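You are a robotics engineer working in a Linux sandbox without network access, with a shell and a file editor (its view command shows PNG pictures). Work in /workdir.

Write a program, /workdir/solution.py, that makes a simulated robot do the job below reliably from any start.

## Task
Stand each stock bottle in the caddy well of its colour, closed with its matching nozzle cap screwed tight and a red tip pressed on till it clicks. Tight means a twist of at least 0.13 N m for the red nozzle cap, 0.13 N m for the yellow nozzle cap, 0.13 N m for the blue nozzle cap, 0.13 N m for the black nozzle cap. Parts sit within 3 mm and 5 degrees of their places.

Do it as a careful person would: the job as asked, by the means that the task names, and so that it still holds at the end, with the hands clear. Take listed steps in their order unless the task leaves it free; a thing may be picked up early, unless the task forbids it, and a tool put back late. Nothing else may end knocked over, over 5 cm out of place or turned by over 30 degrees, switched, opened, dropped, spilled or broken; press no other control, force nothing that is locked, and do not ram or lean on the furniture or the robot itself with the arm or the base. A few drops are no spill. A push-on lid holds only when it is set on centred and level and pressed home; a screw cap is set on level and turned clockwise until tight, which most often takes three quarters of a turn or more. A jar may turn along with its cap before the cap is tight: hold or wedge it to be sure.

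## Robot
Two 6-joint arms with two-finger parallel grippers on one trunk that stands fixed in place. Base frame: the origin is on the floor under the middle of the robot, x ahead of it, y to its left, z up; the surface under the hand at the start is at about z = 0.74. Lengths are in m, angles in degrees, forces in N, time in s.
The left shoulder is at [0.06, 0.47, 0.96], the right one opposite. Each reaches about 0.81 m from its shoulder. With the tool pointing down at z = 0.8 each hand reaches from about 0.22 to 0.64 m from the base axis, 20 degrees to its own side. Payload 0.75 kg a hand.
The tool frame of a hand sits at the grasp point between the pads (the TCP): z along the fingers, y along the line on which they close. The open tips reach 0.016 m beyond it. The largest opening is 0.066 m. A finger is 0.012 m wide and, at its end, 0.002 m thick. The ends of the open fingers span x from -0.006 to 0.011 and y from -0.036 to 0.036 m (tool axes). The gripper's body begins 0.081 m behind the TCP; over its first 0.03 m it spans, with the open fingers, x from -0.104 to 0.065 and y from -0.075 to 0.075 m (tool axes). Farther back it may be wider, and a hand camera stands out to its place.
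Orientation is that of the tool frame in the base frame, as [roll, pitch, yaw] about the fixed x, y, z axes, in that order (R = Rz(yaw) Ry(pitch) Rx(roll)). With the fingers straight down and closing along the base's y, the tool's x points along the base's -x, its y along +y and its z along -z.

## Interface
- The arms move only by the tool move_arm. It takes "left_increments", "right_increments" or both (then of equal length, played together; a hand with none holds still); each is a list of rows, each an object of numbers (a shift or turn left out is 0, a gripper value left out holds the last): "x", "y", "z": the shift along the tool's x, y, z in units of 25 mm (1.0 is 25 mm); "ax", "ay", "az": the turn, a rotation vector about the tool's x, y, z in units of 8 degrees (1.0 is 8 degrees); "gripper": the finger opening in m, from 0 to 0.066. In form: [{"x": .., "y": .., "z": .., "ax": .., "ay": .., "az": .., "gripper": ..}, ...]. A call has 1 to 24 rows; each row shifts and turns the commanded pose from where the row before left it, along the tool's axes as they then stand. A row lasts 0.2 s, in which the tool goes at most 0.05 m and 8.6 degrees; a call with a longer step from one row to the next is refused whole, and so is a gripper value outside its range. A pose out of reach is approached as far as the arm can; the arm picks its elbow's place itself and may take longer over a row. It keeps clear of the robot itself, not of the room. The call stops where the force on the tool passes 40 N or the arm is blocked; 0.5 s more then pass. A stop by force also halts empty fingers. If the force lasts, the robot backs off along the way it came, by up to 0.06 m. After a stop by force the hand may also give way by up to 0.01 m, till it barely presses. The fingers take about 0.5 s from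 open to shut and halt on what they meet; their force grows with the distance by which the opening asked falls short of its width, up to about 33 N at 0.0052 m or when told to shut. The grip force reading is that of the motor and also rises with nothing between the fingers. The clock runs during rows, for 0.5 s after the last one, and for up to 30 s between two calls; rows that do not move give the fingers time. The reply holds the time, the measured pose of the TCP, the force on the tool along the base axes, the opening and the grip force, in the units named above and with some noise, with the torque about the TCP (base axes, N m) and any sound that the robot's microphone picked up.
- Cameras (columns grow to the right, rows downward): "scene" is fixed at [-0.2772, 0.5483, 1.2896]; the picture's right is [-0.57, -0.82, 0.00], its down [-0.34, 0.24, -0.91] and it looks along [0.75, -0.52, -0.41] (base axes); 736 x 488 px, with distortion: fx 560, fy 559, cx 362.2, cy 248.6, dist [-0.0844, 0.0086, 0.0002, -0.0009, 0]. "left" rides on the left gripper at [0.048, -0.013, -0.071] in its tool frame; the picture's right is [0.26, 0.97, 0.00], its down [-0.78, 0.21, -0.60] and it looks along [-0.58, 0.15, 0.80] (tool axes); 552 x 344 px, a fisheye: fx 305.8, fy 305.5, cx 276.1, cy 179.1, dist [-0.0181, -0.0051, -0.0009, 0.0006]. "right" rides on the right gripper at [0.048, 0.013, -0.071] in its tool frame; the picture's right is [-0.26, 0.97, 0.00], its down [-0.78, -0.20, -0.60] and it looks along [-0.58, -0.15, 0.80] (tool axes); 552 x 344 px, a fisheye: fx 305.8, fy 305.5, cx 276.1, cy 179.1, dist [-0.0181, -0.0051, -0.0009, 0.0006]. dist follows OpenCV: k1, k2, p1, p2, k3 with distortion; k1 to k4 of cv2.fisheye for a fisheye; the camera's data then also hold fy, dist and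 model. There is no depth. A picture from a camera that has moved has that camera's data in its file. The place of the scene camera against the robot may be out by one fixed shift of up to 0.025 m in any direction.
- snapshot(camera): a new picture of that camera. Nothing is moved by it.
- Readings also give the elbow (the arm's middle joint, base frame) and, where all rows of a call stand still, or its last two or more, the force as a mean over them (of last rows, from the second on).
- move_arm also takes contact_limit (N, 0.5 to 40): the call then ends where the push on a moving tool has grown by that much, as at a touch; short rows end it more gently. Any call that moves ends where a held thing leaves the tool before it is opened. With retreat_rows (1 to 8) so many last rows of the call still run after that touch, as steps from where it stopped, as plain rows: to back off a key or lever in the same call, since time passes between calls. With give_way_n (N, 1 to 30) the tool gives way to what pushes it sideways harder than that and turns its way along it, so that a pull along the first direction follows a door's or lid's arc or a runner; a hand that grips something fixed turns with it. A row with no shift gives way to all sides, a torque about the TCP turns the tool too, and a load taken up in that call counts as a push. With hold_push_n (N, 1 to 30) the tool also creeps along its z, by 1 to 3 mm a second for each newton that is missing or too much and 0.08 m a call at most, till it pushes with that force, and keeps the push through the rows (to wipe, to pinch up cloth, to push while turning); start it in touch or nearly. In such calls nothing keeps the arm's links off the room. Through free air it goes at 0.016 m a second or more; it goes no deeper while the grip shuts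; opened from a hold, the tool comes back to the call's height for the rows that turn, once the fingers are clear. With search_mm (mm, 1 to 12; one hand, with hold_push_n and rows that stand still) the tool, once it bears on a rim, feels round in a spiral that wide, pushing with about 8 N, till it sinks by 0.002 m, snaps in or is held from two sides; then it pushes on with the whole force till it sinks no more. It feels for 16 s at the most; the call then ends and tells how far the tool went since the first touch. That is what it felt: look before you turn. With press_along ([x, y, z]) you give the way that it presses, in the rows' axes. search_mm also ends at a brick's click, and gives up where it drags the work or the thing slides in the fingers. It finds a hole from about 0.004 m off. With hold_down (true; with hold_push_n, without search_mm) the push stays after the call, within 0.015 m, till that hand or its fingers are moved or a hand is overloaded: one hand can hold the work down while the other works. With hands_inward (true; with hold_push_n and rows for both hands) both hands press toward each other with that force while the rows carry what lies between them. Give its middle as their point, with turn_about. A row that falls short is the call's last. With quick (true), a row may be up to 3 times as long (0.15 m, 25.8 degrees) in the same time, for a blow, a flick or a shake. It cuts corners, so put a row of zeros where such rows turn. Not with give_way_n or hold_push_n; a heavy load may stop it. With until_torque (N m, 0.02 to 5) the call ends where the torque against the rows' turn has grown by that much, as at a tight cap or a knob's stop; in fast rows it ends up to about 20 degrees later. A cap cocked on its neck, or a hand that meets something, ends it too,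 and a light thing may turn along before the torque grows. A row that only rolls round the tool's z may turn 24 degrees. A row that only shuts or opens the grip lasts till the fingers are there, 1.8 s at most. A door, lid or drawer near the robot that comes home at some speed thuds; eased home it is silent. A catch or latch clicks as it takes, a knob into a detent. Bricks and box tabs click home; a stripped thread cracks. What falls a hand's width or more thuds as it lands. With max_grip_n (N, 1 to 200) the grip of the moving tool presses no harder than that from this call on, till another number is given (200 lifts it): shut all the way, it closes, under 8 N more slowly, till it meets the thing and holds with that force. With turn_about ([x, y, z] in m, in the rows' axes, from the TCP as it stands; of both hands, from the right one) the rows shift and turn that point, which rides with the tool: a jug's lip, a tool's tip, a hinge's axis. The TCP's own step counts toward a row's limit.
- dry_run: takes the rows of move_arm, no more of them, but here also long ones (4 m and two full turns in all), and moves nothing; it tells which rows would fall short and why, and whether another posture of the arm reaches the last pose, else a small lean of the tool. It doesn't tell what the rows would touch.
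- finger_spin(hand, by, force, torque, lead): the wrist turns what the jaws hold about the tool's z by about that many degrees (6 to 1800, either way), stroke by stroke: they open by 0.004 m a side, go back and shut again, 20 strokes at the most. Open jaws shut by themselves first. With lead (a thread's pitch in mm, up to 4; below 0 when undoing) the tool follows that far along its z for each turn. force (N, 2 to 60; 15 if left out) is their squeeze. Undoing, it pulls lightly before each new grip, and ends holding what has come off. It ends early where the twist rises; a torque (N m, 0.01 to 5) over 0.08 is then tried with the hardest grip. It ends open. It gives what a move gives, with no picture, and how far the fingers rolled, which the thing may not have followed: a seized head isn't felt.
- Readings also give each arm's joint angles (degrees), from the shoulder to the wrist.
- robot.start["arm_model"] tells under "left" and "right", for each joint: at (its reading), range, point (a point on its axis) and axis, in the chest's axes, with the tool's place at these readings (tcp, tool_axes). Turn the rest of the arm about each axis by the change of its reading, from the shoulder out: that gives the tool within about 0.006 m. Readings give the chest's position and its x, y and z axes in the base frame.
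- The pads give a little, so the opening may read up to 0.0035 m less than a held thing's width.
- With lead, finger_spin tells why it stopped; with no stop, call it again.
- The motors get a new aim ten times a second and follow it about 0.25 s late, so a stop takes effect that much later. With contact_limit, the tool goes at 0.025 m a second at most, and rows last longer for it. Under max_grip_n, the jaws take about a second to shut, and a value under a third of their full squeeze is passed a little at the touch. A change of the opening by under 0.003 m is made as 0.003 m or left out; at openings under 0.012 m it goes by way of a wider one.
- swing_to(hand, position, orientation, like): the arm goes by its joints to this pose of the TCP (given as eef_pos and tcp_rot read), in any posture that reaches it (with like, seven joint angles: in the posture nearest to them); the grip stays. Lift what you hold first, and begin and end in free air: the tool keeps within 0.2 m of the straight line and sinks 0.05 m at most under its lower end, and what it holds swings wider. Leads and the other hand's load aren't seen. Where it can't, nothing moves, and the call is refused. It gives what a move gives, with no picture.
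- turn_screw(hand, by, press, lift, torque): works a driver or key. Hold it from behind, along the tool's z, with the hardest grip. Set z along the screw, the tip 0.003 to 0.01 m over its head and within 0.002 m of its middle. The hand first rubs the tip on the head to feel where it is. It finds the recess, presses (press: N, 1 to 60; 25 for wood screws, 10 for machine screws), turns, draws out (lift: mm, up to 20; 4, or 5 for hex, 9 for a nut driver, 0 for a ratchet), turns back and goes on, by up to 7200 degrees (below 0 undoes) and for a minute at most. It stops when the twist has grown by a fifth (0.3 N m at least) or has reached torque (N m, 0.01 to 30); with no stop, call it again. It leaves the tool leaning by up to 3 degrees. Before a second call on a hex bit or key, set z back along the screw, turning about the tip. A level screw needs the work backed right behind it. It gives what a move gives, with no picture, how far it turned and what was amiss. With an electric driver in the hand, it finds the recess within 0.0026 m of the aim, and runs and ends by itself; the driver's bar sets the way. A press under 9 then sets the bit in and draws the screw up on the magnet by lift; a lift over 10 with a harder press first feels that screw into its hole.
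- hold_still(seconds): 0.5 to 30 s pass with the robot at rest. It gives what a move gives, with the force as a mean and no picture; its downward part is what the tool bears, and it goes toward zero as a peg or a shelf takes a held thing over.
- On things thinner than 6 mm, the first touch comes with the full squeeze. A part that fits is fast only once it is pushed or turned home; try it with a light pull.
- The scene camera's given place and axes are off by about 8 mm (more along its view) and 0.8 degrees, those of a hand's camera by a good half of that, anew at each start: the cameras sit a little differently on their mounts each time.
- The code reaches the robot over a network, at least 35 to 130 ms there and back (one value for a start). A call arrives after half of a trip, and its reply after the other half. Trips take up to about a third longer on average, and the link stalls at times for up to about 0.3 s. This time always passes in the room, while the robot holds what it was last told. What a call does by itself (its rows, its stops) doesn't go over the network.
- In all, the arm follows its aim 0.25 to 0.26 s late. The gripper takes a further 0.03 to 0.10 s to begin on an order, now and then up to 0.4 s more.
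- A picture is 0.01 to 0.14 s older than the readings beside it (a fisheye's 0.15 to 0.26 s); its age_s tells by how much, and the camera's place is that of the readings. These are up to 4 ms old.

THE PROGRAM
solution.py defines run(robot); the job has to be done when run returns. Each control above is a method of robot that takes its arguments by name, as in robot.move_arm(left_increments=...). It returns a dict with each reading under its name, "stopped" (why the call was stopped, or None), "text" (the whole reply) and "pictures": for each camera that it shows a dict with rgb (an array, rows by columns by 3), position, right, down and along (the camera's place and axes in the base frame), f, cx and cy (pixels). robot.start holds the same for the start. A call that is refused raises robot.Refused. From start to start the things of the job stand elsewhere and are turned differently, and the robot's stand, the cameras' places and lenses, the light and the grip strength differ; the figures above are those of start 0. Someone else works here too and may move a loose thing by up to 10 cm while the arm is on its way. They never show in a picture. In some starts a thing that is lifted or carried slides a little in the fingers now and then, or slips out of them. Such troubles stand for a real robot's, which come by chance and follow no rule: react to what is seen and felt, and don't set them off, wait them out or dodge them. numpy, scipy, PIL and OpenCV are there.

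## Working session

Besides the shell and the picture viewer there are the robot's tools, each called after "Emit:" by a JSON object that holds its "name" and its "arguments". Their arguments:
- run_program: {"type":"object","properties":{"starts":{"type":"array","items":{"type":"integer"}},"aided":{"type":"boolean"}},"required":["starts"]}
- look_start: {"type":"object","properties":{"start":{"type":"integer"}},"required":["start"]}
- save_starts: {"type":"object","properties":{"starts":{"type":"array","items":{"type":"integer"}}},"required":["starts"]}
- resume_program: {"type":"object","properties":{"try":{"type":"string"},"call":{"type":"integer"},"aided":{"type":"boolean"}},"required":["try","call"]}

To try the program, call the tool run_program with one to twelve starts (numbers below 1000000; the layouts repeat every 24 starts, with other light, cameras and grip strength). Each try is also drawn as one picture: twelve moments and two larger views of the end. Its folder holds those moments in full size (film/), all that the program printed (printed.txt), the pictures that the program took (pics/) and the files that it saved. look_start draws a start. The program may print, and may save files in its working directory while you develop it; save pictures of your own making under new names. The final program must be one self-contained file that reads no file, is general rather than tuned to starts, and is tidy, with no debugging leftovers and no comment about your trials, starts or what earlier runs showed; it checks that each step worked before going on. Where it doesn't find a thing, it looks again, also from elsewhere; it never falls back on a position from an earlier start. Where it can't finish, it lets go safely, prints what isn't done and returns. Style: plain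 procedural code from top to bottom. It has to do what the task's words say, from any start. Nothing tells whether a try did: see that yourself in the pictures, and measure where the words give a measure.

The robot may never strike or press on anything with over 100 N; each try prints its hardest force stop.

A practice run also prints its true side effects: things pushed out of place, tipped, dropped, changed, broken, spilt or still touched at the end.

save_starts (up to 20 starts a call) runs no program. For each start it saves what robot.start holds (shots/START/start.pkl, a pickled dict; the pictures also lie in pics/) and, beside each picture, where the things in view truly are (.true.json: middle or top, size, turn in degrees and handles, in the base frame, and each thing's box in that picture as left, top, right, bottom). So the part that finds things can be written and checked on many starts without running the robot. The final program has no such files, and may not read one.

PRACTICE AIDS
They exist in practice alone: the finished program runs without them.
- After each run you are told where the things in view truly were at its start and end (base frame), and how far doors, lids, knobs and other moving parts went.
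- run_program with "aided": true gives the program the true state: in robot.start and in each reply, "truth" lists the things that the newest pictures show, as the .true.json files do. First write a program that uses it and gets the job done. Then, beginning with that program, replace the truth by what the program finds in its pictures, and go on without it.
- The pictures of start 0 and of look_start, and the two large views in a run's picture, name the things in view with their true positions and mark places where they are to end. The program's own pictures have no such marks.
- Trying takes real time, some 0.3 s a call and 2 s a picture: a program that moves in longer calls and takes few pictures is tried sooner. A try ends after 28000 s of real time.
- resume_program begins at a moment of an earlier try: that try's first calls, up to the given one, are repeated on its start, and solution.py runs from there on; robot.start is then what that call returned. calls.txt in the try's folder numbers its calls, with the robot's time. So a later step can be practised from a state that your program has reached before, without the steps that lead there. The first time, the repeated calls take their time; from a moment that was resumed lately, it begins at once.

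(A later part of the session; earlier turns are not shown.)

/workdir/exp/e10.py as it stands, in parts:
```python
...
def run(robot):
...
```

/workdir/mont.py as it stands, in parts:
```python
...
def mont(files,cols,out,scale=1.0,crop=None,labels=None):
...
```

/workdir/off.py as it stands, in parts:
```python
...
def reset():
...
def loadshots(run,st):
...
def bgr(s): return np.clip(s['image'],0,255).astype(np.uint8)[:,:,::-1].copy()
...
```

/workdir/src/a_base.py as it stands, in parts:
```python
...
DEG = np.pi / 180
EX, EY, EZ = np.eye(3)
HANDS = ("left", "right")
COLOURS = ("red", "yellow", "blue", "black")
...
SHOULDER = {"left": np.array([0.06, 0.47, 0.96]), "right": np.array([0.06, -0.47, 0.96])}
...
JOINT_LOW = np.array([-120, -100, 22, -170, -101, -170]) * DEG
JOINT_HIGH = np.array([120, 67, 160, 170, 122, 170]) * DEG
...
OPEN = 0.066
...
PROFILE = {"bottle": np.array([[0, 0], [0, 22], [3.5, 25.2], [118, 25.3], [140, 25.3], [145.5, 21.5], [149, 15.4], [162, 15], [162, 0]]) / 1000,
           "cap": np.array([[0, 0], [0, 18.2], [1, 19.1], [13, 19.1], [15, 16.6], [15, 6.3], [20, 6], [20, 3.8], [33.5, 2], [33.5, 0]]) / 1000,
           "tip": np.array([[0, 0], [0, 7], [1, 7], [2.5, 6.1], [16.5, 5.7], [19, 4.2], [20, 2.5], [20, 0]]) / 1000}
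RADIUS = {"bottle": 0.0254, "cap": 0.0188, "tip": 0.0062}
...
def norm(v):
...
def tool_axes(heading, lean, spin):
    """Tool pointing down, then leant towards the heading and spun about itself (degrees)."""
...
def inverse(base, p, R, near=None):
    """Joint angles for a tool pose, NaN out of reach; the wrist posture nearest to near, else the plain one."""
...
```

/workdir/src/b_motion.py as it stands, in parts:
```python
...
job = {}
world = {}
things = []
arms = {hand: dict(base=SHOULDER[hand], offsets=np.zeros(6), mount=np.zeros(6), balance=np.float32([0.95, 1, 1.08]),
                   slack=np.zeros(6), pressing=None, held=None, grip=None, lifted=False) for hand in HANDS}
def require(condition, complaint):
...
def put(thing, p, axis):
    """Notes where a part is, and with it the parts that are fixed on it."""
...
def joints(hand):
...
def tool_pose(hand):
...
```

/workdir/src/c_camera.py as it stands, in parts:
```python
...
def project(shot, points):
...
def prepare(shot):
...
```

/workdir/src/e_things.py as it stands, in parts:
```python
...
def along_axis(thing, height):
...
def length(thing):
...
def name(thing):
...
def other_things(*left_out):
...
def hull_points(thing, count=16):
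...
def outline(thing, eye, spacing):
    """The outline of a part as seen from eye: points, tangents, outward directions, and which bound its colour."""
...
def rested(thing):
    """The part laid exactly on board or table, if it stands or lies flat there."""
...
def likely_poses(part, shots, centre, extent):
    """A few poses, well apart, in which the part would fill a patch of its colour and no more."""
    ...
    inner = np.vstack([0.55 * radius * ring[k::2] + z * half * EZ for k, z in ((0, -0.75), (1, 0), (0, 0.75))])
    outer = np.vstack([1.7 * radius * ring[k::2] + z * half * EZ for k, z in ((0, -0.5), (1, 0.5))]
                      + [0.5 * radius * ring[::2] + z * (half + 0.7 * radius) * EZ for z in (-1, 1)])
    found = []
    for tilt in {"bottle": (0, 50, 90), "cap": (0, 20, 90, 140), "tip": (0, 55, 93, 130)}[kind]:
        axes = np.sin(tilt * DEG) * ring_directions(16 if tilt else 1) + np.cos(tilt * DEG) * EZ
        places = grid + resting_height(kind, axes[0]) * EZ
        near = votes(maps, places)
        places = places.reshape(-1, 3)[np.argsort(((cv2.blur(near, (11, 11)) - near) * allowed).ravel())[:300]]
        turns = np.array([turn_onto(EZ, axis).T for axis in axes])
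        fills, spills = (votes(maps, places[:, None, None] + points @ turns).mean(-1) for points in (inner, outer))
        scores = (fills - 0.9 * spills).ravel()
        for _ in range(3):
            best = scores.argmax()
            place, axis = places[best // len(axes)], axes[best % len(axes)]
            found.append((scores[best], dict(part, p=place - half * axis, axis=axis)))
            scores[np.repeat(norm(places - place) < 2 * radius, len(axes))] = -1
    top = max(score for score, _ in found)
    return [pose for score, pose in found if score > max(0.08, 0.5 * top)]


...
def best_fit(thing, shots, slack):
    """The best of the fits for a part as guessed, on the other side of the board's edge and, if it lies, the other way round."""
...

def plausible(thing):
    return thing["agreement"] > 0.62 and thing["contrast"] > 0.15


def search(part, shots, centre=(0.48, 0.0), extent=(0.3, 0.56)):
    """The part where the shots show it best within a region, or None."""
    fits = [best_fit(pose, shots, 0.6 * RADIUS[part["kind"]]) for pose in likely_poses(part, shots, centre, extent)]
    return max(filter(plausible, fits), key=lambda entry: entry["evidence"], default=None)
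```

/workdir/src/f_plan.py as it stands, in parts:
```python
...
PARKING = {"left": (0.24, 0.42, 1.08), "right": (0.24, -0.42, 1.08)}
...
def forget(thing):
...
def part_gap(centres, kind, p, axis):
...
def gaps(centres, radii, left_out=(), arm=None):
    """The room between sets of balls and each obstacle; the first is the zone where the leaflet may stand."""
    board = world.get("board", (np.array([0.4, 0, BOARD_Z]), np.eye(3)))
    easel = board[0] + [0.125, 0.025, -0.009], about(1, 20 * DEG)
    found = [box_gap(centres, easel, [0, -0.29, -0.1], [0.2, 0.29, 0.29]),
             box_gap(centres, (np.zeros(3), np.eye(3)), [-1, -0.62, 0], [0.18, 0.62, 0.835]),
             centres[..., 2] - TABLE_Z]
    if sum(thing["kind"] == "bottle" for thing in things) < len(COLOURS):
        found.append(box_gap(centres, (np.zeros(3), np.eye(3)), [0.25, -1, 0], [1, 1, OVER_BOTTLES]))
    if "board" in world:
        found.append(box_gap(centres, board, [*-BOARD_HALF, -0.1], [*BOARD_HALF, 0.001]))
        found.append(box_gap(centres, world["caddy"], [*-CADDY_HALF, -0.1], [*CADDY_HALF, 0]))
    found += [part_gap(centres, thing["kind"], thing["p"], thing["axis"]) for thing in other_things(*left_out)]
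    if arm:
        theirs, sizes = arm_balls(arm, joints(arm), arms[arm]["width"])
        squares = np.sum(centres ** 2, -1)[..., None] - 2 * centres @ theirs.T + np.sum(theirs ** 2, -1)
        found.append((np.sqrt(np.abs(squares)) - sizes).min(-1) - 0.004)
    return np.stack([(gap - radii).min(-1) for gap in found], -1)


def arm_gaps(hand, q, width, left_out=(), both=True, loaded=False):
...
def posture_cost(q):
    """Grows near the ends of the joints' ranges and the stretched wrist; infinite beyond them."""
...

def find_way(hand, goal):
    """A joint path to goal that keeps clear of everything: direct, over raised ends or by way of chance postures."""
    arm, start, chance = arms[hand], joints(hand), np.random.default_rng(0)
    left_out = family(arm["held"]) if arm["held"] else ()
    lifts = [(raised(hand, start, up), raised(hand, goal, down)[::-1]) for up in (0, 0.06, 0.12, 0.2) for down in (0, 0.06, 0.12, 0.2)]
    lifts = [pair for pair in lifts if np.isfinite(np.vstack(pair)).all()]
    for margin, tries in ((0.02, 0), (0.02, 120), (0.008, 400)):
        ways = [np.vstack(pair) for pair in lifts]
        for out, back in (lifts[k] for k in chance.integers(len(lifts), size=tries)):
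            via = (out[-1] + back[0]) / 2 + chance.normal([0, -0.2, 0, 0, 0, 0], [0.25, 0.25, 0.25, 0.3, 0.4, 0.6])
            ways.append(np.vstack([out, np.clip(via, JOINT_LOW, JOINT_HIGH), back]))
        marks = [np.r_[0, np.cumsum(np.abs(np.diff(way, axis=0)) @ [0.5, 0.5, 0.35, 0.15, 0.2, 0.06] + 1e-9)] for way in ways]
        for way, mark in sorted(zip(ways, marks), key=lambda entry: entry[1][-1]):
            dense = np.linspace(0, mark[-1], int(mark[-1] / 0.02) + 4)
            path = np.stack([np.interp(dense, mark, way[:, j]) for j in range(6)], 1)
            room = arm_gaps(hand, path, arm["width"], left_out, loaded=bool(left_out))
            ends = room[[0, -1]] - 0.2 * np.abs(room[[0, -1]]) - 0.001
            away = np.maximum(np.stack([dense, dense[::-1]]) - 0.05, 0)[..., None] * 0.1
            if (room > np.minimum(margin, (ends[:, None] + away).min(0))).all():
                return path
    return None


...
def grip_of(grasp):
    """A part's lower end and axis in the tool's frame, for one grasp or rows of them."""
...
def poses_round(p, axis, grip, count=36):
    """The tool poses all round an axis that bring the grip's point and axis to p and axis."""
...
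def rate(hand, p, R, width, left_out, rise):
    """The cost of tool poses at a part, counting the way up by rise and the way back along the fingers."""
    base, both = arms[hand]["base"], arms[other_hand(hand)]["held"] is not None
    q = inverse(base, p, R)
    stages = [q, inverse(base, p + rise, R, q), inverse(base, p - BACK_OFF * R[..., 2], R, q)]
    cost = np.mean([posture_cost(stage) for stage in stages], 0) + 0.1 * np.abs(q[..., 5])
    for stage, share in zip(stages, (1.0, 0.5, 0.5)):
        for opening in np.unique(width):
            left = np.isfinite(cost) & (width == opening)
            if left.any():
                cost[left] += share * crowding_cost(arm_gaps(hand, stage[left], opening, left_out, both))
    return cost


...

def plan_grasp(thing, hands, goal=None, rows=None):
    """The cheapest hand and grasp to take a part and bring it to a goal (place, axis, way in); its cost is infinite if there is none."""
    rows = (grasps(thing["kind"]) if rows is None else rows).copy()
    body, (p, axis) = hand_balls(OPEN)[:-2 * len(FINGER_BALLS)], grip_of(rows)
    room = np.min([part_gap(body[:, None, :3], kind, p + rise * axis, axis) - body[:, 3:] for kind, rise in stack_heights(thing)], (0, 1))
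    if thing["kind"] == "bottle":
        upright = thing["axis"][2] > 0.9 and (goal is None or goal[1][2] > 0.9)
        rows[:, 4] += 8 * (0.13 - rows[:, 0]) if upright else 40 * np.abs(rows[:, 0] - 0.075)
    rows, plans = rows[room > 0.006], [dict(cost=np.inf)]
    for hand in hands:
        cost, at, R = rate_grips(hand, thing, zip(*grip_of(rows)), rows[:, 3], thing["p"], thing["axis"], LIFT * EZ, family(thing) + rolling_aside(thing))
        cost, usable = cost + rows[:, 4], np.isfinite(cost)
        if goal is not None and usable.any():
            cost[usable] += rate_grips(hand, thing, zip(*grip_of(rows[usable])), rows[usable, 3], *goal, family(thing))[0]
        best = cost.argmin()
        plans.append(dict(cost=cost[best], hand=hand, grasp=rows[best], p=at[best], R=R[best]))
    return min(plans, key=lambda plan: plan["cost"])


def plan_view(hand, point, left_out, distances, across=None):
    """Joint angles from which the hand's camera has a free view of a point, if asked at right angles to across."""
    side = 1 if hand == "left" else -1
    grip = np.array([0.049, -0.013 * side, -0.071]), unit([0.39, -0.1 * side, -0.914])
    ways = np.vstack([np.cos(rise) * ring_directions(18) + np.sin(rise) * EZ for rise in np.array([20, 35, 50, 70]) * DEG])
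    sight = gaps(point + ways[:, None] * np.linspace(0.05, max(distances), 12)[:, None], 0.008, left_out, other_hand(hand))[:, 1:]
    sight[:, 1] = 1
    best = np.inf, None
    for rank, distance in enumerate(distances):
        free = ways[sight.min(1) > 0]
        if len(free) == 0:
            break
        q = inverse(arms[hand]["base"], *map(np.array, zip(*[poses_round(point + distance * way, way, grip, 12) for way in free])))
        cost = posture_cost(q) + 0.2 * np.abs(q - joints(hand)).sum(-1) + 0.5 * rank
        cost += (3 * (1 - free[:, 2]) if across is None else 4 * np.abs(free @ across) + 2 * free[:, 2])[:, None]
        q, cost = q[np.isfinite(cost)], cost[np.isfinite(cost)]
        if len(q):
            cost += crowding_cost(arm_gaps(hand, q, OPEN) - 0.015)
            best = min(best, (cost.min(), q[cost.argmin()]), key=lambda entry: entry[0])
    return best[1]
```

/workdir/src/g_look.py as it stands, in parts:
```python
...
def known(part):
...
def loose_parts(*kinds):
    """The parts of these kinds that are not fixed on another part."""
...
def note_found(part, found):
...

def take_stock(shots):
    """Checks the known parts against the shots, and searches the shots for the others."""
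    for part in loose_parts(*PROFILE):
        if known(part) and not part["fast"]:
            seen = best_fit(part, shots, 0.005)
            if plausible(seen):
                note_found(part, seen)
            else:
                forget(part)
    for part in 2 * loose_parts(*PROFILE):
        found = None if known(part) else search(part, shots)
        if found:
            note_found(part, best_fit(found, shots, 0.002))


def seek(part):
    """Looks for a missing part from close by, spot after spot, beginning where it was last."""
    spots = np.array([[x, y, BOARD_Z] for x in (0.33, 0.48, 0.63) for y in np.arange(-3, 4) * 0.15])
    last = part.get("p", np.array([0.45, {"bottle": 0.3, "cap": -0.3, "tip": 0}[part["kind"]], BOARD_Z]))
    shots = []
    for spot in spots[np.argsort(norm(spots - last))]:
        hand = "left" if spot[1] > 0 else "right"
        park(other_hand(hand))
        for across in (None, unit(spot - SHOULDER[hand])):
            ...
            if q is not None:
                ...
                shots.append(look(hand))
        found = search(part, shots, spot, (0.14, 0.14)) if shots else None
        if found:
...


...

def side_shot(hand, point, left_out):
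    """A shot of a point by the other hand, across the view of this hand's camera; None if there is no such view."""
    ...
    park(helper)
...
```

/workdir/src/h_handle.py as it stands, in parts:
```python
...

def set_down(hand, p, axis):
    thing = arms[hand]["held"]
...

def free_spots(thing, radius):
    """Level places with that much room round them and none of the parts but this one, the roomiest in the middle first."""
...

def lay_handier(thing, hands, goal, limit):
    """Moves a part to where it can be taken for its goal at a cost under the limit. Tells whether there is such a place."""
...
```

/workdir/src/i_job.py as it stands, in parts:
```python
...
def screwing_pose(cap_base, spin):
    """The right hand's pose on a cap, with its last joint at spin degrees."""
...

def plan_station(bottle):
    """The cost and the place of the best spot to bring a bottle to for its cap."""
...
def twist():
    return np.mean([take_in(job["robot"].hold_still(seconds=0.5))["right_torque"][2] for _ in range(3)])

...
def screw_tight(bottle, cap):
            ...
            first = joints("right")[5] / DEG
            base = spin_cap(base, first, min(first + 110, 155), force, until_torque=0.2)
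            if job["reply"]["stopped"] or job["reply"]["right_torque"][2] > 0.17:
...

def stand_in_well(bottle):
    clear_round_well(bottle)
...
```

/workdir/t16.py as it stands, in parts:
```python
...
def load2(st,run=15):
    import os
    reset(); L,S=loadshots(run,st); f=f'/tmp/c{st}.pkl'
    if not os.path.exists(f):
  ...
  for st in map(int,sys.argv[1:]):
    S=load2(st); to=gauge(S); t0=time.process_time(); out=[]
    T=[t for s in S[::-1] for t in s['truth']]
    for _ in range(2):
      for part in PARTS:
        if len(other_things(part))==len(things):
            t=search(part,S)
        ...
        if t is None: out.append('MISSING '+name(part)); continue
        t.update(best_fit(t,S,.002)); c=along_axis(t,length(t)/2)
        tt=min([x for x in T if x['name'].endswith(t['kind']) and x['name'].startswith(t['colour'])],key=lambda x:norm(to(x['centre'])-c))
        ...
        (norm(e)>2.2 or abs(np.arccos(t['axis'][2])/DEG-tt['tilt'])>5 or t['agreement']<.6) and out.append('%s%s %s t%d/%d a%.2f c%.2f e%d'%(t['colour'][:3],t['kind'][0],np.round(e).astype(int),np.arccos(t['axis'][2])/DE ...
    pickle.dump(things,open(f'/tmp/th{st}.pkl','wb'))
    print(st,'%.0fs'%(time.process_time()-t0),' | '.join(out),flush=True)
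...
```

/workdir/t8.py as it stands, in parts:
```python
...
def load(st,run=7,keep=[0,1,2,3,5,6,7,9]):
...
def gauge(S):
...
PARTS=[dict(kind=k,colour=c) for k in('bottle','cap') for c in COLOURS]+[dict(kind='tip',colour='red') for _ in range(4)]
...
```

```bash
cd /workdir && export OMP_NUM_THREADS=1 && ls /tmp/c*.pkl | tr '\n' ' '; sed -i 's/    S=load2(st); to=gauge(S); t0/    S=load2(st) if st>60 else load(st); to=gauge(S); t0/' t16.py; (python3 t16.py 48 49 50 51 52 53 > /tmp/o1 2>&1 &  python3 t16.py 54 55 56 57 58 59 > /tmp/o2 2>&1; wait); cat /tmp/o1 /tmp/o2
cat > t20.py <<'E'
# planning dry run with a perfect robot
from off import *
import traceback
G=globals(); clock=[0.0]; VERB='-v' in sys.argv; stat={}
def setq(hand,q):
    arms[hand]['read']=q-arms[hand]['offsets']
    a=arms[hand]
    if a['held']:
        p,R=tool_pose(hand); put(a['held'],p+R@a['grip'][0],R@a['grip'][1])
def follow(hand,path,lead=1,touching=False,**o):
    require(np.isfinite(path).all(),'reach'); require(((path>JOINT_LOW-.01)&(path<JOINT_HIGH+.01)).all(),'joint limit %s'%(np.array(path)[-1]/DEG))
    clock[0]+=len(path)*.2+.7
    if 'until_torque' in o or (touching and stat.get('spun',0)>0 and hand=='right'): stat['spun']=stat.get('spun',0)+(path[-1][5]-joints(hand)[5])/DEG
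    if not touching: setq(hand,path[-1])
    job['reply']=dict(stopped=None,right_torque=[0,0,.3*(stat.get('spun',0)>440)]); job['heard']='snap'; return job['reply']
def press(hand,steps,**o):
    q=joints(hand); P=[]
    for p,R,f in steps: q=inverse(arms[hand]['base'],p,R,q); P.append(q)
    r=follow(hand,np.array(P),touching=True,**o); setq(hand,q); return r
def twist(): return job['reply']['right_torque'][2]
def set_fingers(hand,w):
    clock[0]+=1; p,R=tool_pose(hand)
    if w==0:
        t=min(things,key=lambda t:part_gap(p+R[:,2]*.01,t['kind'],t['p'],t['axis'])+(.01 if t['kind']=='bottle' else 0)); w=2*RADIUS[t['kind']]-.001
        if t['kind']!='cap': stat['spun']=0
    arms[hand]['width']=w
def look(hand): clock[0]+=1.2; stat['looks']=stat.get('looks',0)+1; return dict(at=np.zeros(3))
def fit(t,*a,**k): return dict(t,match=1)
def views_of(*a): return []
def fit_caddy(*a): return world['caddy'],1
def survey(): return []
def calibrate(s): return True
def take_stock(s): pass
def find_caddy(s): pass
def take_in(r): pass
def wrapf(n,fmt):
    f=G[n]
    def g(*a,**k):
        t0=time.process_time(); r=f(*a,**k); stat[n]=stat.get(n,0)+time.process_time()-t0; s=fmt(r,*a,**k)
        if s: out.append(s)
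        return r
    G[n]=g
last={}
wrapf('plan_grasp',lambda r,*a,**k:last.update(r))
wrapf('shut_on',lambda r,h,t,o:'%s%s:%s%d/%d=%.0f'%(t['colour'][:3] if t['kind']=='bottle' else '',t['kind'][0],h[0].upper(),last['grasp'][0]*1000,last['grasp'][1],last['cost']))
wrapf('set_down',lambda r,h,p,a:'@%d,%d'%(p[0]*1000,p[1]*1000))
wrapf('side_shot',lambda r,*a:'' if r else 'NOSIDE')
wrapf('lay_handier',lambda r,*a:'RELAY' if r else 'norelay')
wrapf('find_way',lambda r,*a:'' if r is not None else 'NOWAY')
wrapf('stand_in_well',lambda r,*a:'\n   ')
wrapf('plan_station',lambda *a:''); wrapf('plan_view',lambda *a:'')
class Rb: start=None; Refused=KeyError
for st in [int(a) for a in sys.argv[1:] if a!='-v']:
    reset(); w,a,_=pickle.load(open(f'/tmp/c{st}.pkl','rb')); world.update(w); out=[]; clock[0]=0; stat.clear()
    for p in parts: p.update(riders=[],fast=False,troubles=0); p.pop('p',None)
    for t in pickle.load(open(f'/tmp/th{st}.pkl','rb')): note_found(parts[t['number']],rested(t))
    for h in HANDS: arms[h].update(read=inverse(SHOULDER[h],np.array(PARKING[h]),tool_axes(0,0,0)),width=OPEN,lifted=False)
    t0=time.process_time()
    try: run(Rb)
    except Exception: traceback.print_exc()
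    print(st,'L%d'%(st%24),'done %d'%sum(p['fast'] for p in parts),'sim %.0f cpu %.0f'%(clock[0],time.process_time()-t0),{k:round(v) for k,v in stat.items() if k in('looks','plan_grasp','find_way','plan_station','plan_view')},'\n   ',' '.join(out).rstrip(),flush=True)
E
timeout 500 python3 t20.py 53
```

```text
/tmp/c48.pkl /tmp/c49.pkl /tmp/c50.pkl /tmp/c51.pkl /tmp/c52.pkl /tmp/c53.pkl /tmp/c54.pkl /tmp/c55.pkl /tmp/c56.pkl /tmp/c57.pkl /tmp/c58.pkl /tmp/c59.pkl /tmp/c73.pkl /tmp/c84.pkl /tmp/c85.pkl /tmp/c86.pkl /tmp/c87.pkl /tmp/c89.pkl /tmp/c90.pkl /tmp/c91.pkl /tmp/c92.pkl /tmp/c93.pkl /tmp/c94.pkl /tmp/c95.pkl /tmp/cal48.pkl /tmp/cal49.pkl /tmp/cal50.pkl /tmp/cal51.pkl /tmp/cal52.pkl /tmp/cal53.pkl /tmp/cal54.pkl /tmp/cal55.pkl /tmp/cal56.pkl /tmp/cal57.pkl /tmp/cal58.pkl /tmp/cal59.pkl /tmp/cols.pkl 48 25s 
49 24s MISSING black bottle | bluc [4 1 2] t14/15 a0.69 c0.82 e134
50 23s 
51 26s 
52 26s MISSING yellow bottle
53 27s MISSING red bottle | MISSING blue bottle
54 24s 
55 24s 
56 22s 
57 24s 
58 21s 
59 23s blac [5 1 0] t10/19 a0.73 c0.83 e247 !!
53 L5 done 0 sim 0 cpu 0 {} 
    Traceback (most recent call last):
  File "/workdir/t20.py", line 59, in <module>
    try: run(Rb)
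         ~~~^^^^
  File "/workdir/src/i_job.py", line 286, in run
    take_in(robot.start)
    ~~~~~~~^^^^^^^^^^^^^
  File "/workdir/src/b_motion.py", line 24, in take_in
    job["heard"] = job.get("heard", "") + str(reply.get("heard", ""))
                                              ^^^^^^^^^
AttributeError: 'NoneType' object has no attribute 'get'
```

```bash
cd /workdir && export OMP_NUM_THREADS=1 && sed -i "s/^from off import \*/exec(open('off.py').read())/" t20.py && cat > t17.py <<'E'
from t16 import *
def crop(s,f,n=400):
    u=project(s,hull_points(f)); c=(u.min(0)+u.max(0))/2; h=max((u.max(0)-u.min(0)).max()*.6,20); k=n/2/h
    im=cv2.warpAffine(bgr(s),np.array([[k,0,n/2-k*c[0]],[0,k,n/2-k*c[1]]]),(n,n),flags=cv2.INTER_CUBIC)
    for p in project(s,outline(f,s['at'],RADIUS[f['kind']]/8)[0]): cv2.circle(im,tuple(np.round((p-c)*k+n/2).astype(int).tolist()),1,(0,255,0),-1)
    return im
if __name__=='__main__':
    st=int(sys.argv[1]); S=load2(st) if st>60 else load(st); to=gauge(S); things[:]=pickle.load(open(f'/tmp/th{st}.pkl','rb'))
    part=[p for p in PARTS if name(p)==sys.argv[2]][0]; things[:]=other_things(part)
    T=[t for s in S[::-1] for t in s['truth'] if t['name'].startswith(part['colour']) and t['name'].endswith(part['kind'])]; print(to(T[0]['centre'])*1000,T[0]['tilt'])
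    P=likely_poses(part,S,(0.48,0.0),(0.3,0.56)); F=[best_fit(p,S,.6*RADIUS[part['kind']]) for p in P]
    for p,f in zip(P,F): print(along_axis(p,length(p)/2)*1000,p['axis'],'->',along_axis(f,length(f)/2)*1000,f['axis'],'%.2f %.2f %d'%(f['agreement'],f['contrast'],f['evidence']))
    f=max(F,key=lambda f:f['evidence']); V=views_of(f,S)
    mont([crop(s,f) for s,c in V],4,'v/a.png',1,labels=[s['hand']+str(s['n']) for s,c in V])
E
python3 t17.py 49 'black bottle';python3 t17.py 52 'yellow bottle';python3 t17.py 53 'red bottle';python3 t17.py 53 'blue bottle'; timeout 400 python3 t20.py 48
```

```text
[243.19 166.18 805.  ] 54
[202.86   0.07 821.  ] [0. 0. 1.] -> [207.8    2.51 821.  ] [0. 0. 1.] 0.12 0.04 -157
[202.86 -79.94 821.  ] [0. 0. 1.] -> [201.26 -78.08 821.  ] [0. 0. 1.] 0.13 0.04 -126
[ 202.86 -205.67  821.  ] [0. 0. 1.] -> [ 194.76 -218.5   821.  ] [0. 0. 1.] 0.11 0.08 -88
[202.86 -17.37 809.12] [0.   0.77 0.64] -> [182.13 -45.98 777.6 ] [-0.2  -0.7  -0.69] 0.23 0.25 -28
[209.31   7.36 809.12] [ 0.29 -0.71  0.64] -> [192.29  33.14 782.04] [-0.29  0.81 -0.51] 0.37 0.25 17
[202.86  96.93 809.12] [0.   0.77 0.64] -> [191.28 106.82 808.48] [0.14 0.76 0.63] 0.28 0.28 -19
[278.74 167.39 765.3 ] [-0.71 -0.71  0.  ] -> [284.41 174.32 774.25] [-0.83 -0.55 -0.  ] 0.22 0.13 -94
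[221.59 187.08 765.3 ] [-0.71  0.71  0.  ] -> [224.44 190.66 765.3 ] [-0.82  0.57 -0.  ] 0.22 0.07 -104
[182.53  77.07 765.3 ] [-0.92  0.38  0.  ] -> [187.9   75.14 765.3 ] [-0.94  0.35  0.  ] 0.12 0.03 -171
[409.38 271.73 830.  ] 0
[420.03 274.39 830.  ] [0. 0. 1.] -> [409.25 271.76 830.  ] [0. 0. 1.] 0.68 0.32 262
[426.48 235.96 818.12] [ 0.29 -0.71  0.64] -> [416.35 255.26 785.88] [-0.22  0.56 -0.8 ] 0.23 -0.01 -177
[426.48 293.11 809.12] [ 0.29 -0.71  0.64] -> [403.6  323.62 780.88] [-0.41  0.64 -0.65] 0.15 0.08 -187
[435.59 301.38 774.3 ] [0.71 0.71 0.  ] -> [401.91 264.96 774.3 ] [-0.64 -0.76  0.  ] 0.19 0.13 -158
[411.61 374.73 765.3 ] [-0.38  0.92  0.  ] -> [403.45 380.49 765.3 ] [-0.35  0.94 -0.  ] 0.14 0.05 -182
[555.08 259.59 830.  ] 0
[545.76 251.53 830.  ] [0. 0. 1.] -> [555.26 259.09 830.  ] [0. 0. 1.] 0.62 0.41 338
[575.07 301.39 809.12] [0.29 0.71 0.64] -> [571.89 299.3  811.9 ] [0.24 0.59 0.77] 0.28 0.23 -84
[563.64 213.1  818.12] [ 0.29 -0.71  0.64] -> [568.89 210.47 813.7 ] [ 0.23 -0.71  0.66] 0.25 0.21 -97
[671.   -45.16 809.12] [-0.54  0.54  0.64] -> [680.25 -40.93 808.36] [-0.61  0.46  0.64] 0.21 0.05 -120
[564.49 270.26 765.3 ] [-0.71 -0.71  0.  ] -> [596.4  309.58 765.3 ] [ 0.63  0.78 -0.  ] 0.29 0.25 -63
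[549.89 247.4  774.3 ] [ 0.71 -0.71  0.  ] -> [549.4  257.29 774.3 ] [ 0.72 -0.7  -0.  ] 0.17 0.10 -177
[548.77 237.57 774.3 ] [-0.38  0.92  0.  ] -> [576.17 196.92 765.3 ] [ 0.33 -0.95 -0.  ] 0.23 0.15 -159
[510.17 184.13 830.  ] 0
[ 614.34 -422.84  821.  ] [0. 0. 1.] -> [ 621.19 -429.05  821.  ] [0. 0. 1.] 0.44 0.40 102
[ 660.06 -445.7   821.  ] [0. 0. 1.] -> [ 660.57 -449.6   821.  ] [0. 0. 1.] 0.31 0.15 -83
[ 602.91 -491.42  821.  ] [0. 0. 1.] -> [ 595.44 -484.58  821.  ] [0. 0. 1.] 0.34 0.36 22
[ 642.62 -457.13  809.12] [0.77 0.   0.64] -> [ 640.42 -458.48  808.4 ] [0.75 0.14 0.65] 0.36 0.33 37
[ 682.43 -526.2   809.12] [-0.54 -0.54  0.64] -> [ 680.48 -520.62  809.84] [-0.69 -0.34  0.64] 0.54 0.33 75
[ 642.62 -514.28  809.12] [0.77 0.   0.64] -> [ 619.65 -499.69  782.35] [-0.74  0.26 -0.61] 0.38 0.18 -9
[ 605.44 -442.69  765.3 ] [-0.92 -0.38  0.  ] -> [ 654.31 -437.2   765.3 ] [0.95 0.31 0.  ] 0.39 0.43 77
[ 664.19 -464.43  765.3 ] [0.71 0.71 0.  ] -> [ 628.34 -502.62  765.3 ] [-0.61 -0.8  -0.  ] 0.30 0.28 2
[ 587.35 -487.29  765.3 ] [-0.71  0.71  0.  ] -> [ 618.98 -512.36  765.3 ] [ 0.78 -0.62 -0.  ] 0.30 0.18 -32
Trouble: there is no way to bring the red bottle between the hands.
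Trouble: there is no way to bring the red bottle between the hands.
Trouble: there is no way to bring the red bottle between the hands.
Trouble: there is no way to bring the yellow bottle between the hands.
Trouble: there is no way to bring the yellow bottle between the hands.
Trouble: there is no way to bring the yellow bottle between the hands.
Trouble: there is no way to bring the blue bottle between the hands.
Trouble: there is no way to bring the blue bottle between the hands.
Trouble: there is no way to bring the blue bottle between the hands.
Trouble: there is no way to bring the black bottle between the hands.
Trouble: there is no way to bring the black bottle between the hands.
Trouble: there is no way to bring the black bottle between the hands.
Trouble: there is no way to bring the red bottle between the hands.
Trouble: there is no way to bring the red bottle between the hands.
Trouble: there is no way to bring the red bottle between the hands.
Trouble: there is no way to bring the yellow bottle between the hands.
48 L0 done 0 sim 0 cpu 43 {'plan_grasp': 41, 'plan_station': 43} 
    
```

```bash
cd /workdir && export OMP_NUM_THREADS=1 && cat > t21.py <<'E'
exec(open('off.py').read())
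def setup(st):
    reset(); w,a,_=pickle.load(open(f'/tmp/c{st}.pkl','rb')); world.update(w)
    for p in parts: p.update(riders=[],fast=False,troubles=0); p.pop('p',None)
    for t in pickle.load(open(f'/tmp/th{st}.pkl','rb')): note_found(parts[t['number']],rested(t))
    for h in HANDS: arms[h].update(read=inverse(SHOULDER[h],np.array(PARKING[h]),tool_axes(0,0,0)),width=OPEN,lifted=False)
if __name__=='__main__':
    setup(48); b=parts[3]; S=free_spots(b,.0254); print(len(S),S[:5]*1000)
    v=dict(b,p=S[0],axis=EZ); q=inverse(arms["right"]["base"], *screwing_pose(along_axis(v, CAP_SET + 0.04), 0)); print(q/DEG,posture_cost(q))
    print(plan_grasp(v,['left'],rows=HOLDS))
    at,R=poses_round(v['p'],EZ,grip_of(HOLDS[0])); q=inverse(SHOULDER['left'],at,R); c=posture_cost(q)
    for k in np.where(np.isfinite(q).all(1))[0]: print(k,np.round(q[k]/DEG),'%.1f'%c[k],np.round(arm_gaps('left',q[k],.065,[b],False)*1000))
E
python3 t21.py
```

```text
1424 [[ 315.  -65.  740.]
 [ 315.  -80.  740.]
 [ 315.  -50.  740.]
 [ 315.  -95.  740.]
 [ 315. -110.  740.]]
[57.8  25.51 74.26 -0.   80.23  0.  ] 0.013852163421551735
{'cost': inf}
4 [-45.  75.  40. -79.  90. 116.] inf [101.  70.  18.   9.   7. 254.  66.  49. 158. 213. 208. 185.   0.  71.  40. 124.]
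5 [-45.  66.  60. -85.  80. 125.] 1.6 [125.  80.  18.   9.  10. 252.  73.  48. 160. 227. 215. 198.   3.  61.  44. 137.]
6 [-46.  60.  73.  87. -72. -47.] 1.2 [152.  86.  18.   9.  18. 251.  74.  53. 163. 240. 217. 212.  -0.  48.  39. 150.]
7 [-47.  56.  84.  75. -65. -39.] 0.8 [171.  83.  18.   9.  29. 258.  79.  65. 167. 243. 220. 226.   5.  44.  34. 157.]
8 [-49.  52.  93.  61. -60. -30.] 0.5 [184.  70.  18.  12.  42. 273.  89.  87. 172. 245. 223. 233.  16.  52.  36. 159.]
9 [-53.  50.  99.  45. -57. -22.] 0.3 [199.  55.  18.  21.  57. 295. 109. 116. 178. 248. 228. 235.  28.  67.  45. 161.]
10 [-57.  48. 104.  28. -55. -13.] 0.2 [213.  39.  18.  32.  73. 324. 134. 149. 183. 252. 233. 238.  30.  71.  41. 165.]
11 [-62.  48. 106.  10. -54.  -4.] 0.1 [226.  25.  18.  40.  86. 355. 163. 175. 177. 257. 239. 241.  35.  75.  42. 169.]
12 [-67.  48. 106.  -8. -54.   4.] 0.1 [239.  -5.  18.  45. 100. 373. 193. 187. 171. 263. 238. 246.  44.  85.  51. 174.]
13 [-72.  48. 104. -26. -55.  12.] 0.2 [241. -27.  18.  51. 102. 386. 224. 202. 167. 268. 232. 251.  54.  99.  64. 179.]
14 [-76.  50. 100. -44. -56.  21.] 0.3 [243. -29.  18.  55. 105. 402. 237. 218. 162. 262. 227. 256.  62. 114.  74. 183.]
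15 [-79.  52.  93. -60. -60.  30.] 0.5 [247. -33.  18.  56. 108. 417. 253. 231. 159. 257. 223. 255.  69. 126.  86. 178.]
16 [-82.  56.  85. -74. -65.  38.] 0.8 [251. -33.  18.  57. 113. 431. 268. 244. 157. 252. 219. 250.  73. 139.  98. 172.]
17 [-83.  60.  74. -86. -71.  46.] 1.1 [256. -33.  18.  59. 118. 445. 272. 258. 155. 248. 216. 245.  74. 152. 109. 167.]
18 [ -84.   66.   61.   85.   79. -126.] 1.6 [261. -33.  18.  62. 123. 452. 267. 263. 145. 245. 214. 240.  76. 159. 117. 163.]
19 [ -84.   74.   42.   79.   89. -117.] inf [256. -33.  18.  59. 118. 454. 259. 265. 132. 242. 206. 236.  79. 161. 119. 160.]
```

```bash
cd /workdir && export OMP_NUM_THREADS=1 && python3 - <<'E'
s=open('src/f_plan.py').read()
s=s.replace("+ 0.1 * np.abs(q[..., 5])\n","+ 0.1 * np.abs(np.nan_to_num(q[..., 5]))\n")
s=s.replace('''    if sum(thing["kind"] == "bottle" for thing in things) < len(COLOURS):''','''    if sum(thing["kind"] == "bottle" for thing in things) + len(job.get("gone", ())) < len(COLOURS):''')
open('src/f_plan.py','w').write(s)
s=open('src/e_things.py').read()
s=s.replace('''def plausible(thing):
    return thing["agreement"] > 0.62 and thing["contrast"] > 0.15


def search(part, shots, centre=(0.48, 0.0), extent=(0.3, 0.56)):''','''def plausible(thing, least=0.6):
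    return thing["agreement"] > least and thing["contrast"] > 0.15


def search(part, shots, least=0.6, centre=(0.48, 0.0), extent=(0.3, 0.56)):''')
s=s.replace('''max(filter(plausible, fits), key''','''max((entry for entry in fits if plausible(entry, least)), key''')
s=s.replace('''        places = places.reshape(-1, 3)[np.argsort(((cv2.blur(near, (11, 11)) - near) * allowed).ravel())[:300]]
''','''        standing_out = (near - cv2.blur(near, (11, 11))) * allowed
        standing_out *= standing_out > 0.5 * cv2.dilate(standing_out, np.ones((7, 7)))
        places = places.reshape(-1, 3)[np.argsort(-standing_out.ravel())[:400]]
''')
open('src/e_things.py','w').write(s)
s=open('src/g_look.py').read()
a=s.index('def take_stock'); b=s.index('def seek')
s=s[:a]+'''def take_stock(shots):
    """Checks the known parts against the shots and searches them for the others.

    The first round is lenient, since parts that are not yet known may hide each other.
    """
    for least in (0.5, 0.6):
        for part in loose_parts(*PROFILE):
            if known(part) and not part["fast"]:
                seen = best_fit(part, shots, 0.004)
                if plausible(seen, least):
                    note_found(part, seen)
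                else:
                    forget(part)
        for part in loose_parts(*PROFILE):
            found = None if known(part) else search(part, shots, least)
            if found:
                note_found(part, best_fit(found, shots, 0.002))


'''+s[b:]
s=s.replace("search(part, shots, spot, (0.14, 0.14))","search(part, shots, 0.6, spot, (0.14, 0.14))")
open('src/g_look.py','w').write(s)
s=open('t16.py').read()
a=s.index('    for _ in range(2):'); b=s.index('    for part in PARTS:\n        t=([t')
s=s[:a]+'    take_stock(S)\n'+s[b:]
s=s.replace("t.update(best_fit(t,S,.002)); c=","t=dict(t,**{k:v for k,v in best_fit(t,S,.002).items() if k not in('p','axis')}); c=")
open('t16.py','w').write(s)
E
(python3 t16.py 49 52 53 59 > /tmp/o1 2>&1 &  timeout 400 python3 t20.py 48 > /tmp/o2 2>&1; wait); cat /tmp/o1 /tmp/o2
```

```text
49 29s MISSING black bottle | bluc [4 1 3] t13/15 a0.71 c0.84 e125 !!
52 28s MISSING yellow bottle
53 25s 
59 25s MISSING black bottle | blac [5 2 0] t11/19 a0.80 c0.84 e229
48 L0 done 12 sim 911 cpu 49 {'plan_grasp': 32, 'plan_station': 13, 'find_way': 14, 'looks': 60, 'plan_view': 2} 
    blab:L130/-20=0 @315,-64 blab:L90/-85=1 c:R8/0=2 t:R11/-75=4 blab:R130/-20=0 
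    yelb:L130/-20=0 @315,-64 yelb:L90/-85=1 c:R8/0=1 t:L11/85=4 yelb:L130/-20=0 
    blub:L130/-20=0 @315,-64 blub:L90/-85=1 c:R8/0=1 t:L11/-85=5 blub:R130/20=1 
    redb:L70/-85=2 @315,-64 redb:L90/-85=1 c:R8/0=2 t:L11/-85=3 redb:L130/-20=0
```

```bash
cd /workdir && export OMP_NUM_THREADS=1 && python3 t17.py 59 'black bottle'; python3 t17.py 52 'yellow bottle'
```

```text
[455.36 186.54 830.  ] 0
[442.89 160.09 830.  ] [0. 0. 1.] -> [450.09 174.27 830.  ] [0. 0. 1.] 0.28 0.24 -85
[ 180.   -491.42  821.  ] [0. 0. 1.] -> [ 177.55 -491.24  821.  ] [0. 0. 1.] 0.21 0.09 -65
[294.3   68.65 821.  ] [0. 0. 1.] -> [291.61  70.41 821.  ] [0. 0. 1.] 0.15 0.07 -163
[415.89 153.64 818.12] [-0.71 -0.29  0.64] -> [419.15 156.9  814.2 ] [-0.55 -0.44  0.71] 0.34 0.32 -3
[492.75 189.4  818.12] [0.71 0.29 0.64] -> [470.35 193.39 780.74] [-0.56 -0.25 -0.79] 0.31 0.19 -77
[306.22  45.3  809.12] [ 0.54 -0.54  0.64] -> [288.46  72.55 781.6 ] [-0.37  0.56 -0.74] 0.22 0.12 -128
[442.89 149.52 774.3 ] [-0. -1.  0.] -> [439.35 197.67 774.3 ] [0.08 1.   0.  ] 0.26 0.14 -146
[486.08 254.54 774.3 ] [ 0.92 -0.38  0.  ] -> [453.22 272.79 774.3 ] [-0.95  0.31 -0.  ] 0.18 0.06 -166
[302.72   2.6  765.3 ] [ 0.38 -0.92  0.  ] -> [278.96  41.77 765.3 ] [-0.45  0.89  0.  ] 0.11 0.06 -248
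[409.38 271.73 830.  ] 0
[420.03 274.39 830.  ] [0. 0. 1.] -> [409.25 271.76 830.  ] [0. 0. 1.] 0.68 0.32 262
[404.46 267.94 818.12] [-0.71 -0.29  0.64] -> [399.88 264.53 819.19] [-0.61 -0.38  0.7 ] 0.16 0.15 -170
[426.48 315.97 809.12] [ 0.29 -0.71  0.64] -> [408.23 342.96 780.55] [-0.41  0.73 -0.55] 0.17 0.08 -168
[435.59 301.38 774.3 ] [0.71 0.71 0.  ] -> [401.91 264.96 774.3 ] [-0.64 -0.76  0.  ] 0.19 0.13 -158
[417.02 322.64 765.3 ] [ 0.38 -0.92  0.  ] -> [403.96 359.34 765.3 ] [-0.13  0.99 -0.  ] 0.17 0.09 -145
[428.45 431.88 765.3 ] [0.38 0.92 0.  ] -> [409.37 383.18 765.3 ] [-0.31 -0.95 -0.  ] 0.11 0.03 -165
```

View /workdir/v/a.png

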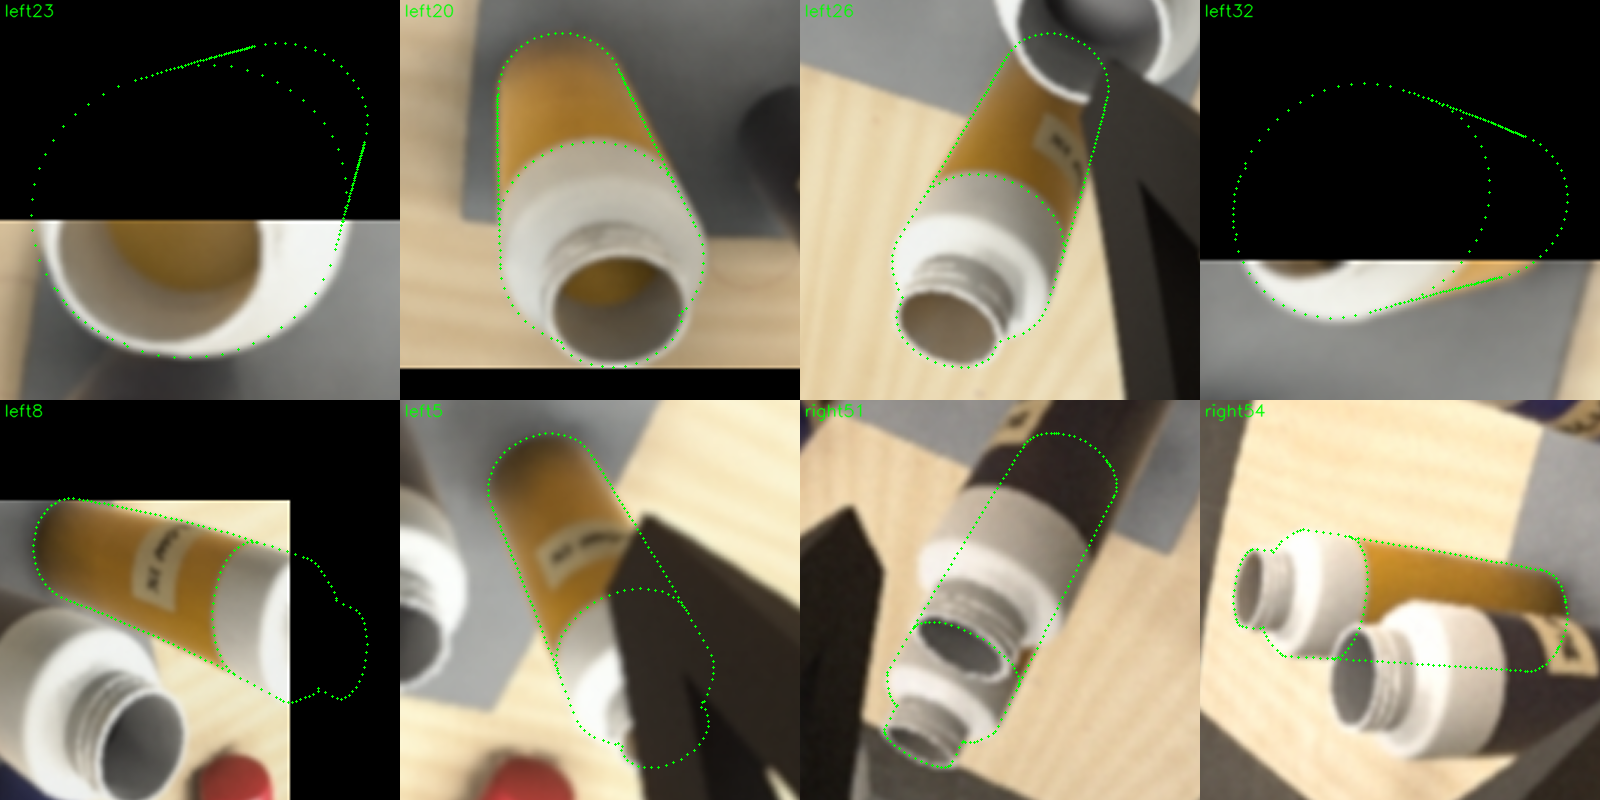

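```bash
cd /workdir && export OMP_NUM_THREADS=1 && python3 - <<'E'
s=open('src/e_things.py').read()
s=s.replace('''        for _ in range(3):
            best = scores.argmax()''','''        for _ in range(3 if tilt else 6):
            best = scores.argmax()''')
s=s.replace("norm(places - place) < 2 * radius,","norm(places - place) < (2 if tilt else 0.8) * radius,")
open('src/e_things.py','w').write(s)
E
cat > t18.py <<'E'
exec(open('off.py').read())
import t16
def loadany(st):
    reset(); run=15 if st>60 else 7; L,S=loadshots(run,st); S=[s for s in S if s['width']>.06]
    if run==7: S=[s for h in HANDS for i,s in enumerate([s for s in S if s['hand']==h]) if i in [0,1,2,3,5,6,7,9]]
    w,a,_=pickle.load(open(f'/tmp/c{st}.pkl','rb')); world.update(w); arms.update(a); return [prepare(s) for s in S]
S=loadany(int(sys.argv[1])); del parts[4:]
bf=best_fit
def best_fit(t,s,k):
    f=bf(t,s,k)
    if f['agreement']>.45: print('  ',name(t),k,f['p']*1000,f['axis'],'%.2f %.2f %d'%(f['agreement'],f['contrast'],f['evidence']),[x['number'] for x in things])
    return f
take_stock(S); print([x['number'] for x in things])
E
python3 t18.py 52 > /tmp/o1 & python3 t18.py 59 > /tmp/o2; wait; cat /tmp/o1 /tmp/o2
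```

```text
   red bottle 0.015239999999999998 [575.83 348.16 765.3 ] [1.   0.07 0.  ] 0.72 0.72 469 []
   red bottle 0.002 [575.82 348.14 765.3 ] [1.   0.07 0.  ] 0.72 0.72 468 []
   yellow bottle 0.015239999999999998 [409.16 271.76 749.  ] [0. 0. 1.] 0.56 0.24 214 [0]
   yellow bottle 0.002 [409.14 271.77 749.  ] [0. 0. 1.] 0.56 0.24 214 [0]
   blue bottle 0.015239999999999998 [ 734.68 -473.55  759.49] [-0.63 -0.47  0.62] 0.48 0.29 31 [0, 1]
   black bottle 0.015239999999999998 [398.43 172.78 749.  ] [0. 0. 1.] 0.65 0.36 427 [0, 1]
   black bottle 0.002 [398.43 172.77 749.  ] [0. 0. 1.] 0.65 0.35 429 [0, 1]
   red bottle 0.004 [575.85 348.14 765.3 ] [1.   0.07 0.  ] 0.72 0.72 468 [0, 1, 3]
   yellow bottle 0.004 [409.22 271.76 749.  ] [0. 0. 1.] 0.68 0.32 262 [0, 1, 3]
   black bottle 0.004 [398.42 172.77 749.  ] [0. 0. 1.] 0.65 0.35 429 [0, 1, 3]
   blue bottle 0.015239999999999998 [ 734.68 -473.55  759.49] [-0.63 -0.47  0.62] 0.48 0.29 31 [0, 1, 3]
[0, 1, 3]
   red bottle 0.015239999999999998 [510.78 298.23 749.  ] [0. 0. 1.] 0.67 0.54 336 []
   red bottle 0.015239999999999998 [510.78 298.21 749.  ] [0. 0. 1.] 0.62 0.47 315 []
   red bottle 0.015239999999999998 [510.81 298.25 749.  ] [0. 0. 1.] 0.67 0.55 336 []
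   red bottle 0.015239999999999998 [510.71 298.31 749.  ] [0. 0. 1.] 0.63 0.49 331 []
   red bottle 0.015239999999999998 [510.77 298.24 749.  ] [0. 0. 1.] 0.67 0.55 337 []
   red bottle 0.002 [510.8  298.24 749.  ] [0. 0. 1.] 0.67 0.55 337 []
   yellow bottle 0.015239999999999998 [413.02 259.7  749.  ] [0. 0. 1.] 0.71 0.32 304 [0]
   yellow bottle 0.015239999999999998 [411.97 259.36 740.08] [ 0.   -0.01  1.  ] 0.53 0.16 78 [0]
   yellow bottle 0.002 [413.02 259.7  749.  ] [0. 0. 1.] 0.71 0.32 305 [0]
   blue bottle 0.015239999999999998 [570.58 188.93 749.  ] [0. 0. 1.] 0.73 0.60 565 [0, 1]
   blue bottle 0.015239999999999998 [570.63 188.9  749.  ] [0. 0. 1.] 0.73 0.61 558 [0, 1]
   blue bottle 0.015239999999999998 [ 706.98 -535.4   832.81] [ 0.69  0.35 -0.63] 0.54 0.29 73 [0, 1]
   blue bottle 0.002 [570.63 188.89 749.  ] [0. 0. 1.] 0.73 0.61 560 [0, 1]
   black bottle 0.015239999999999998 [455.79 186.62 749.  ] [0. 0. 1.] 0.76 0.39 560 [0, 1, 2]
   black bottle 0.002 [455.78 186.64 749.  ] [0. 0. 1.] 0.77 0.39 562 [0, 1, 2]
   red bottle 0.004 [510.82 298.24 749.  ] [0. 0. 1.] 0.82 0.66 376 [0, 1, 2, 3]
   yellow bottle 0.004 [413.02 259.71 749.  ] [0. 0. 1.] 0.75 0.35 318 [0, 1, 2, 3]
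   blue bottle 0.004 [570.61 188.92 749.  ] [0. 0. 1.] 0.73 0.60 539 [0, 1, 2, 3]
   black bottle 0.004 [455.78 186.64 749.  ] [0. 0. 1.] 0.77 0.39 562 [0, 1, 2, 3]
[0, 1, 2, 3]
```

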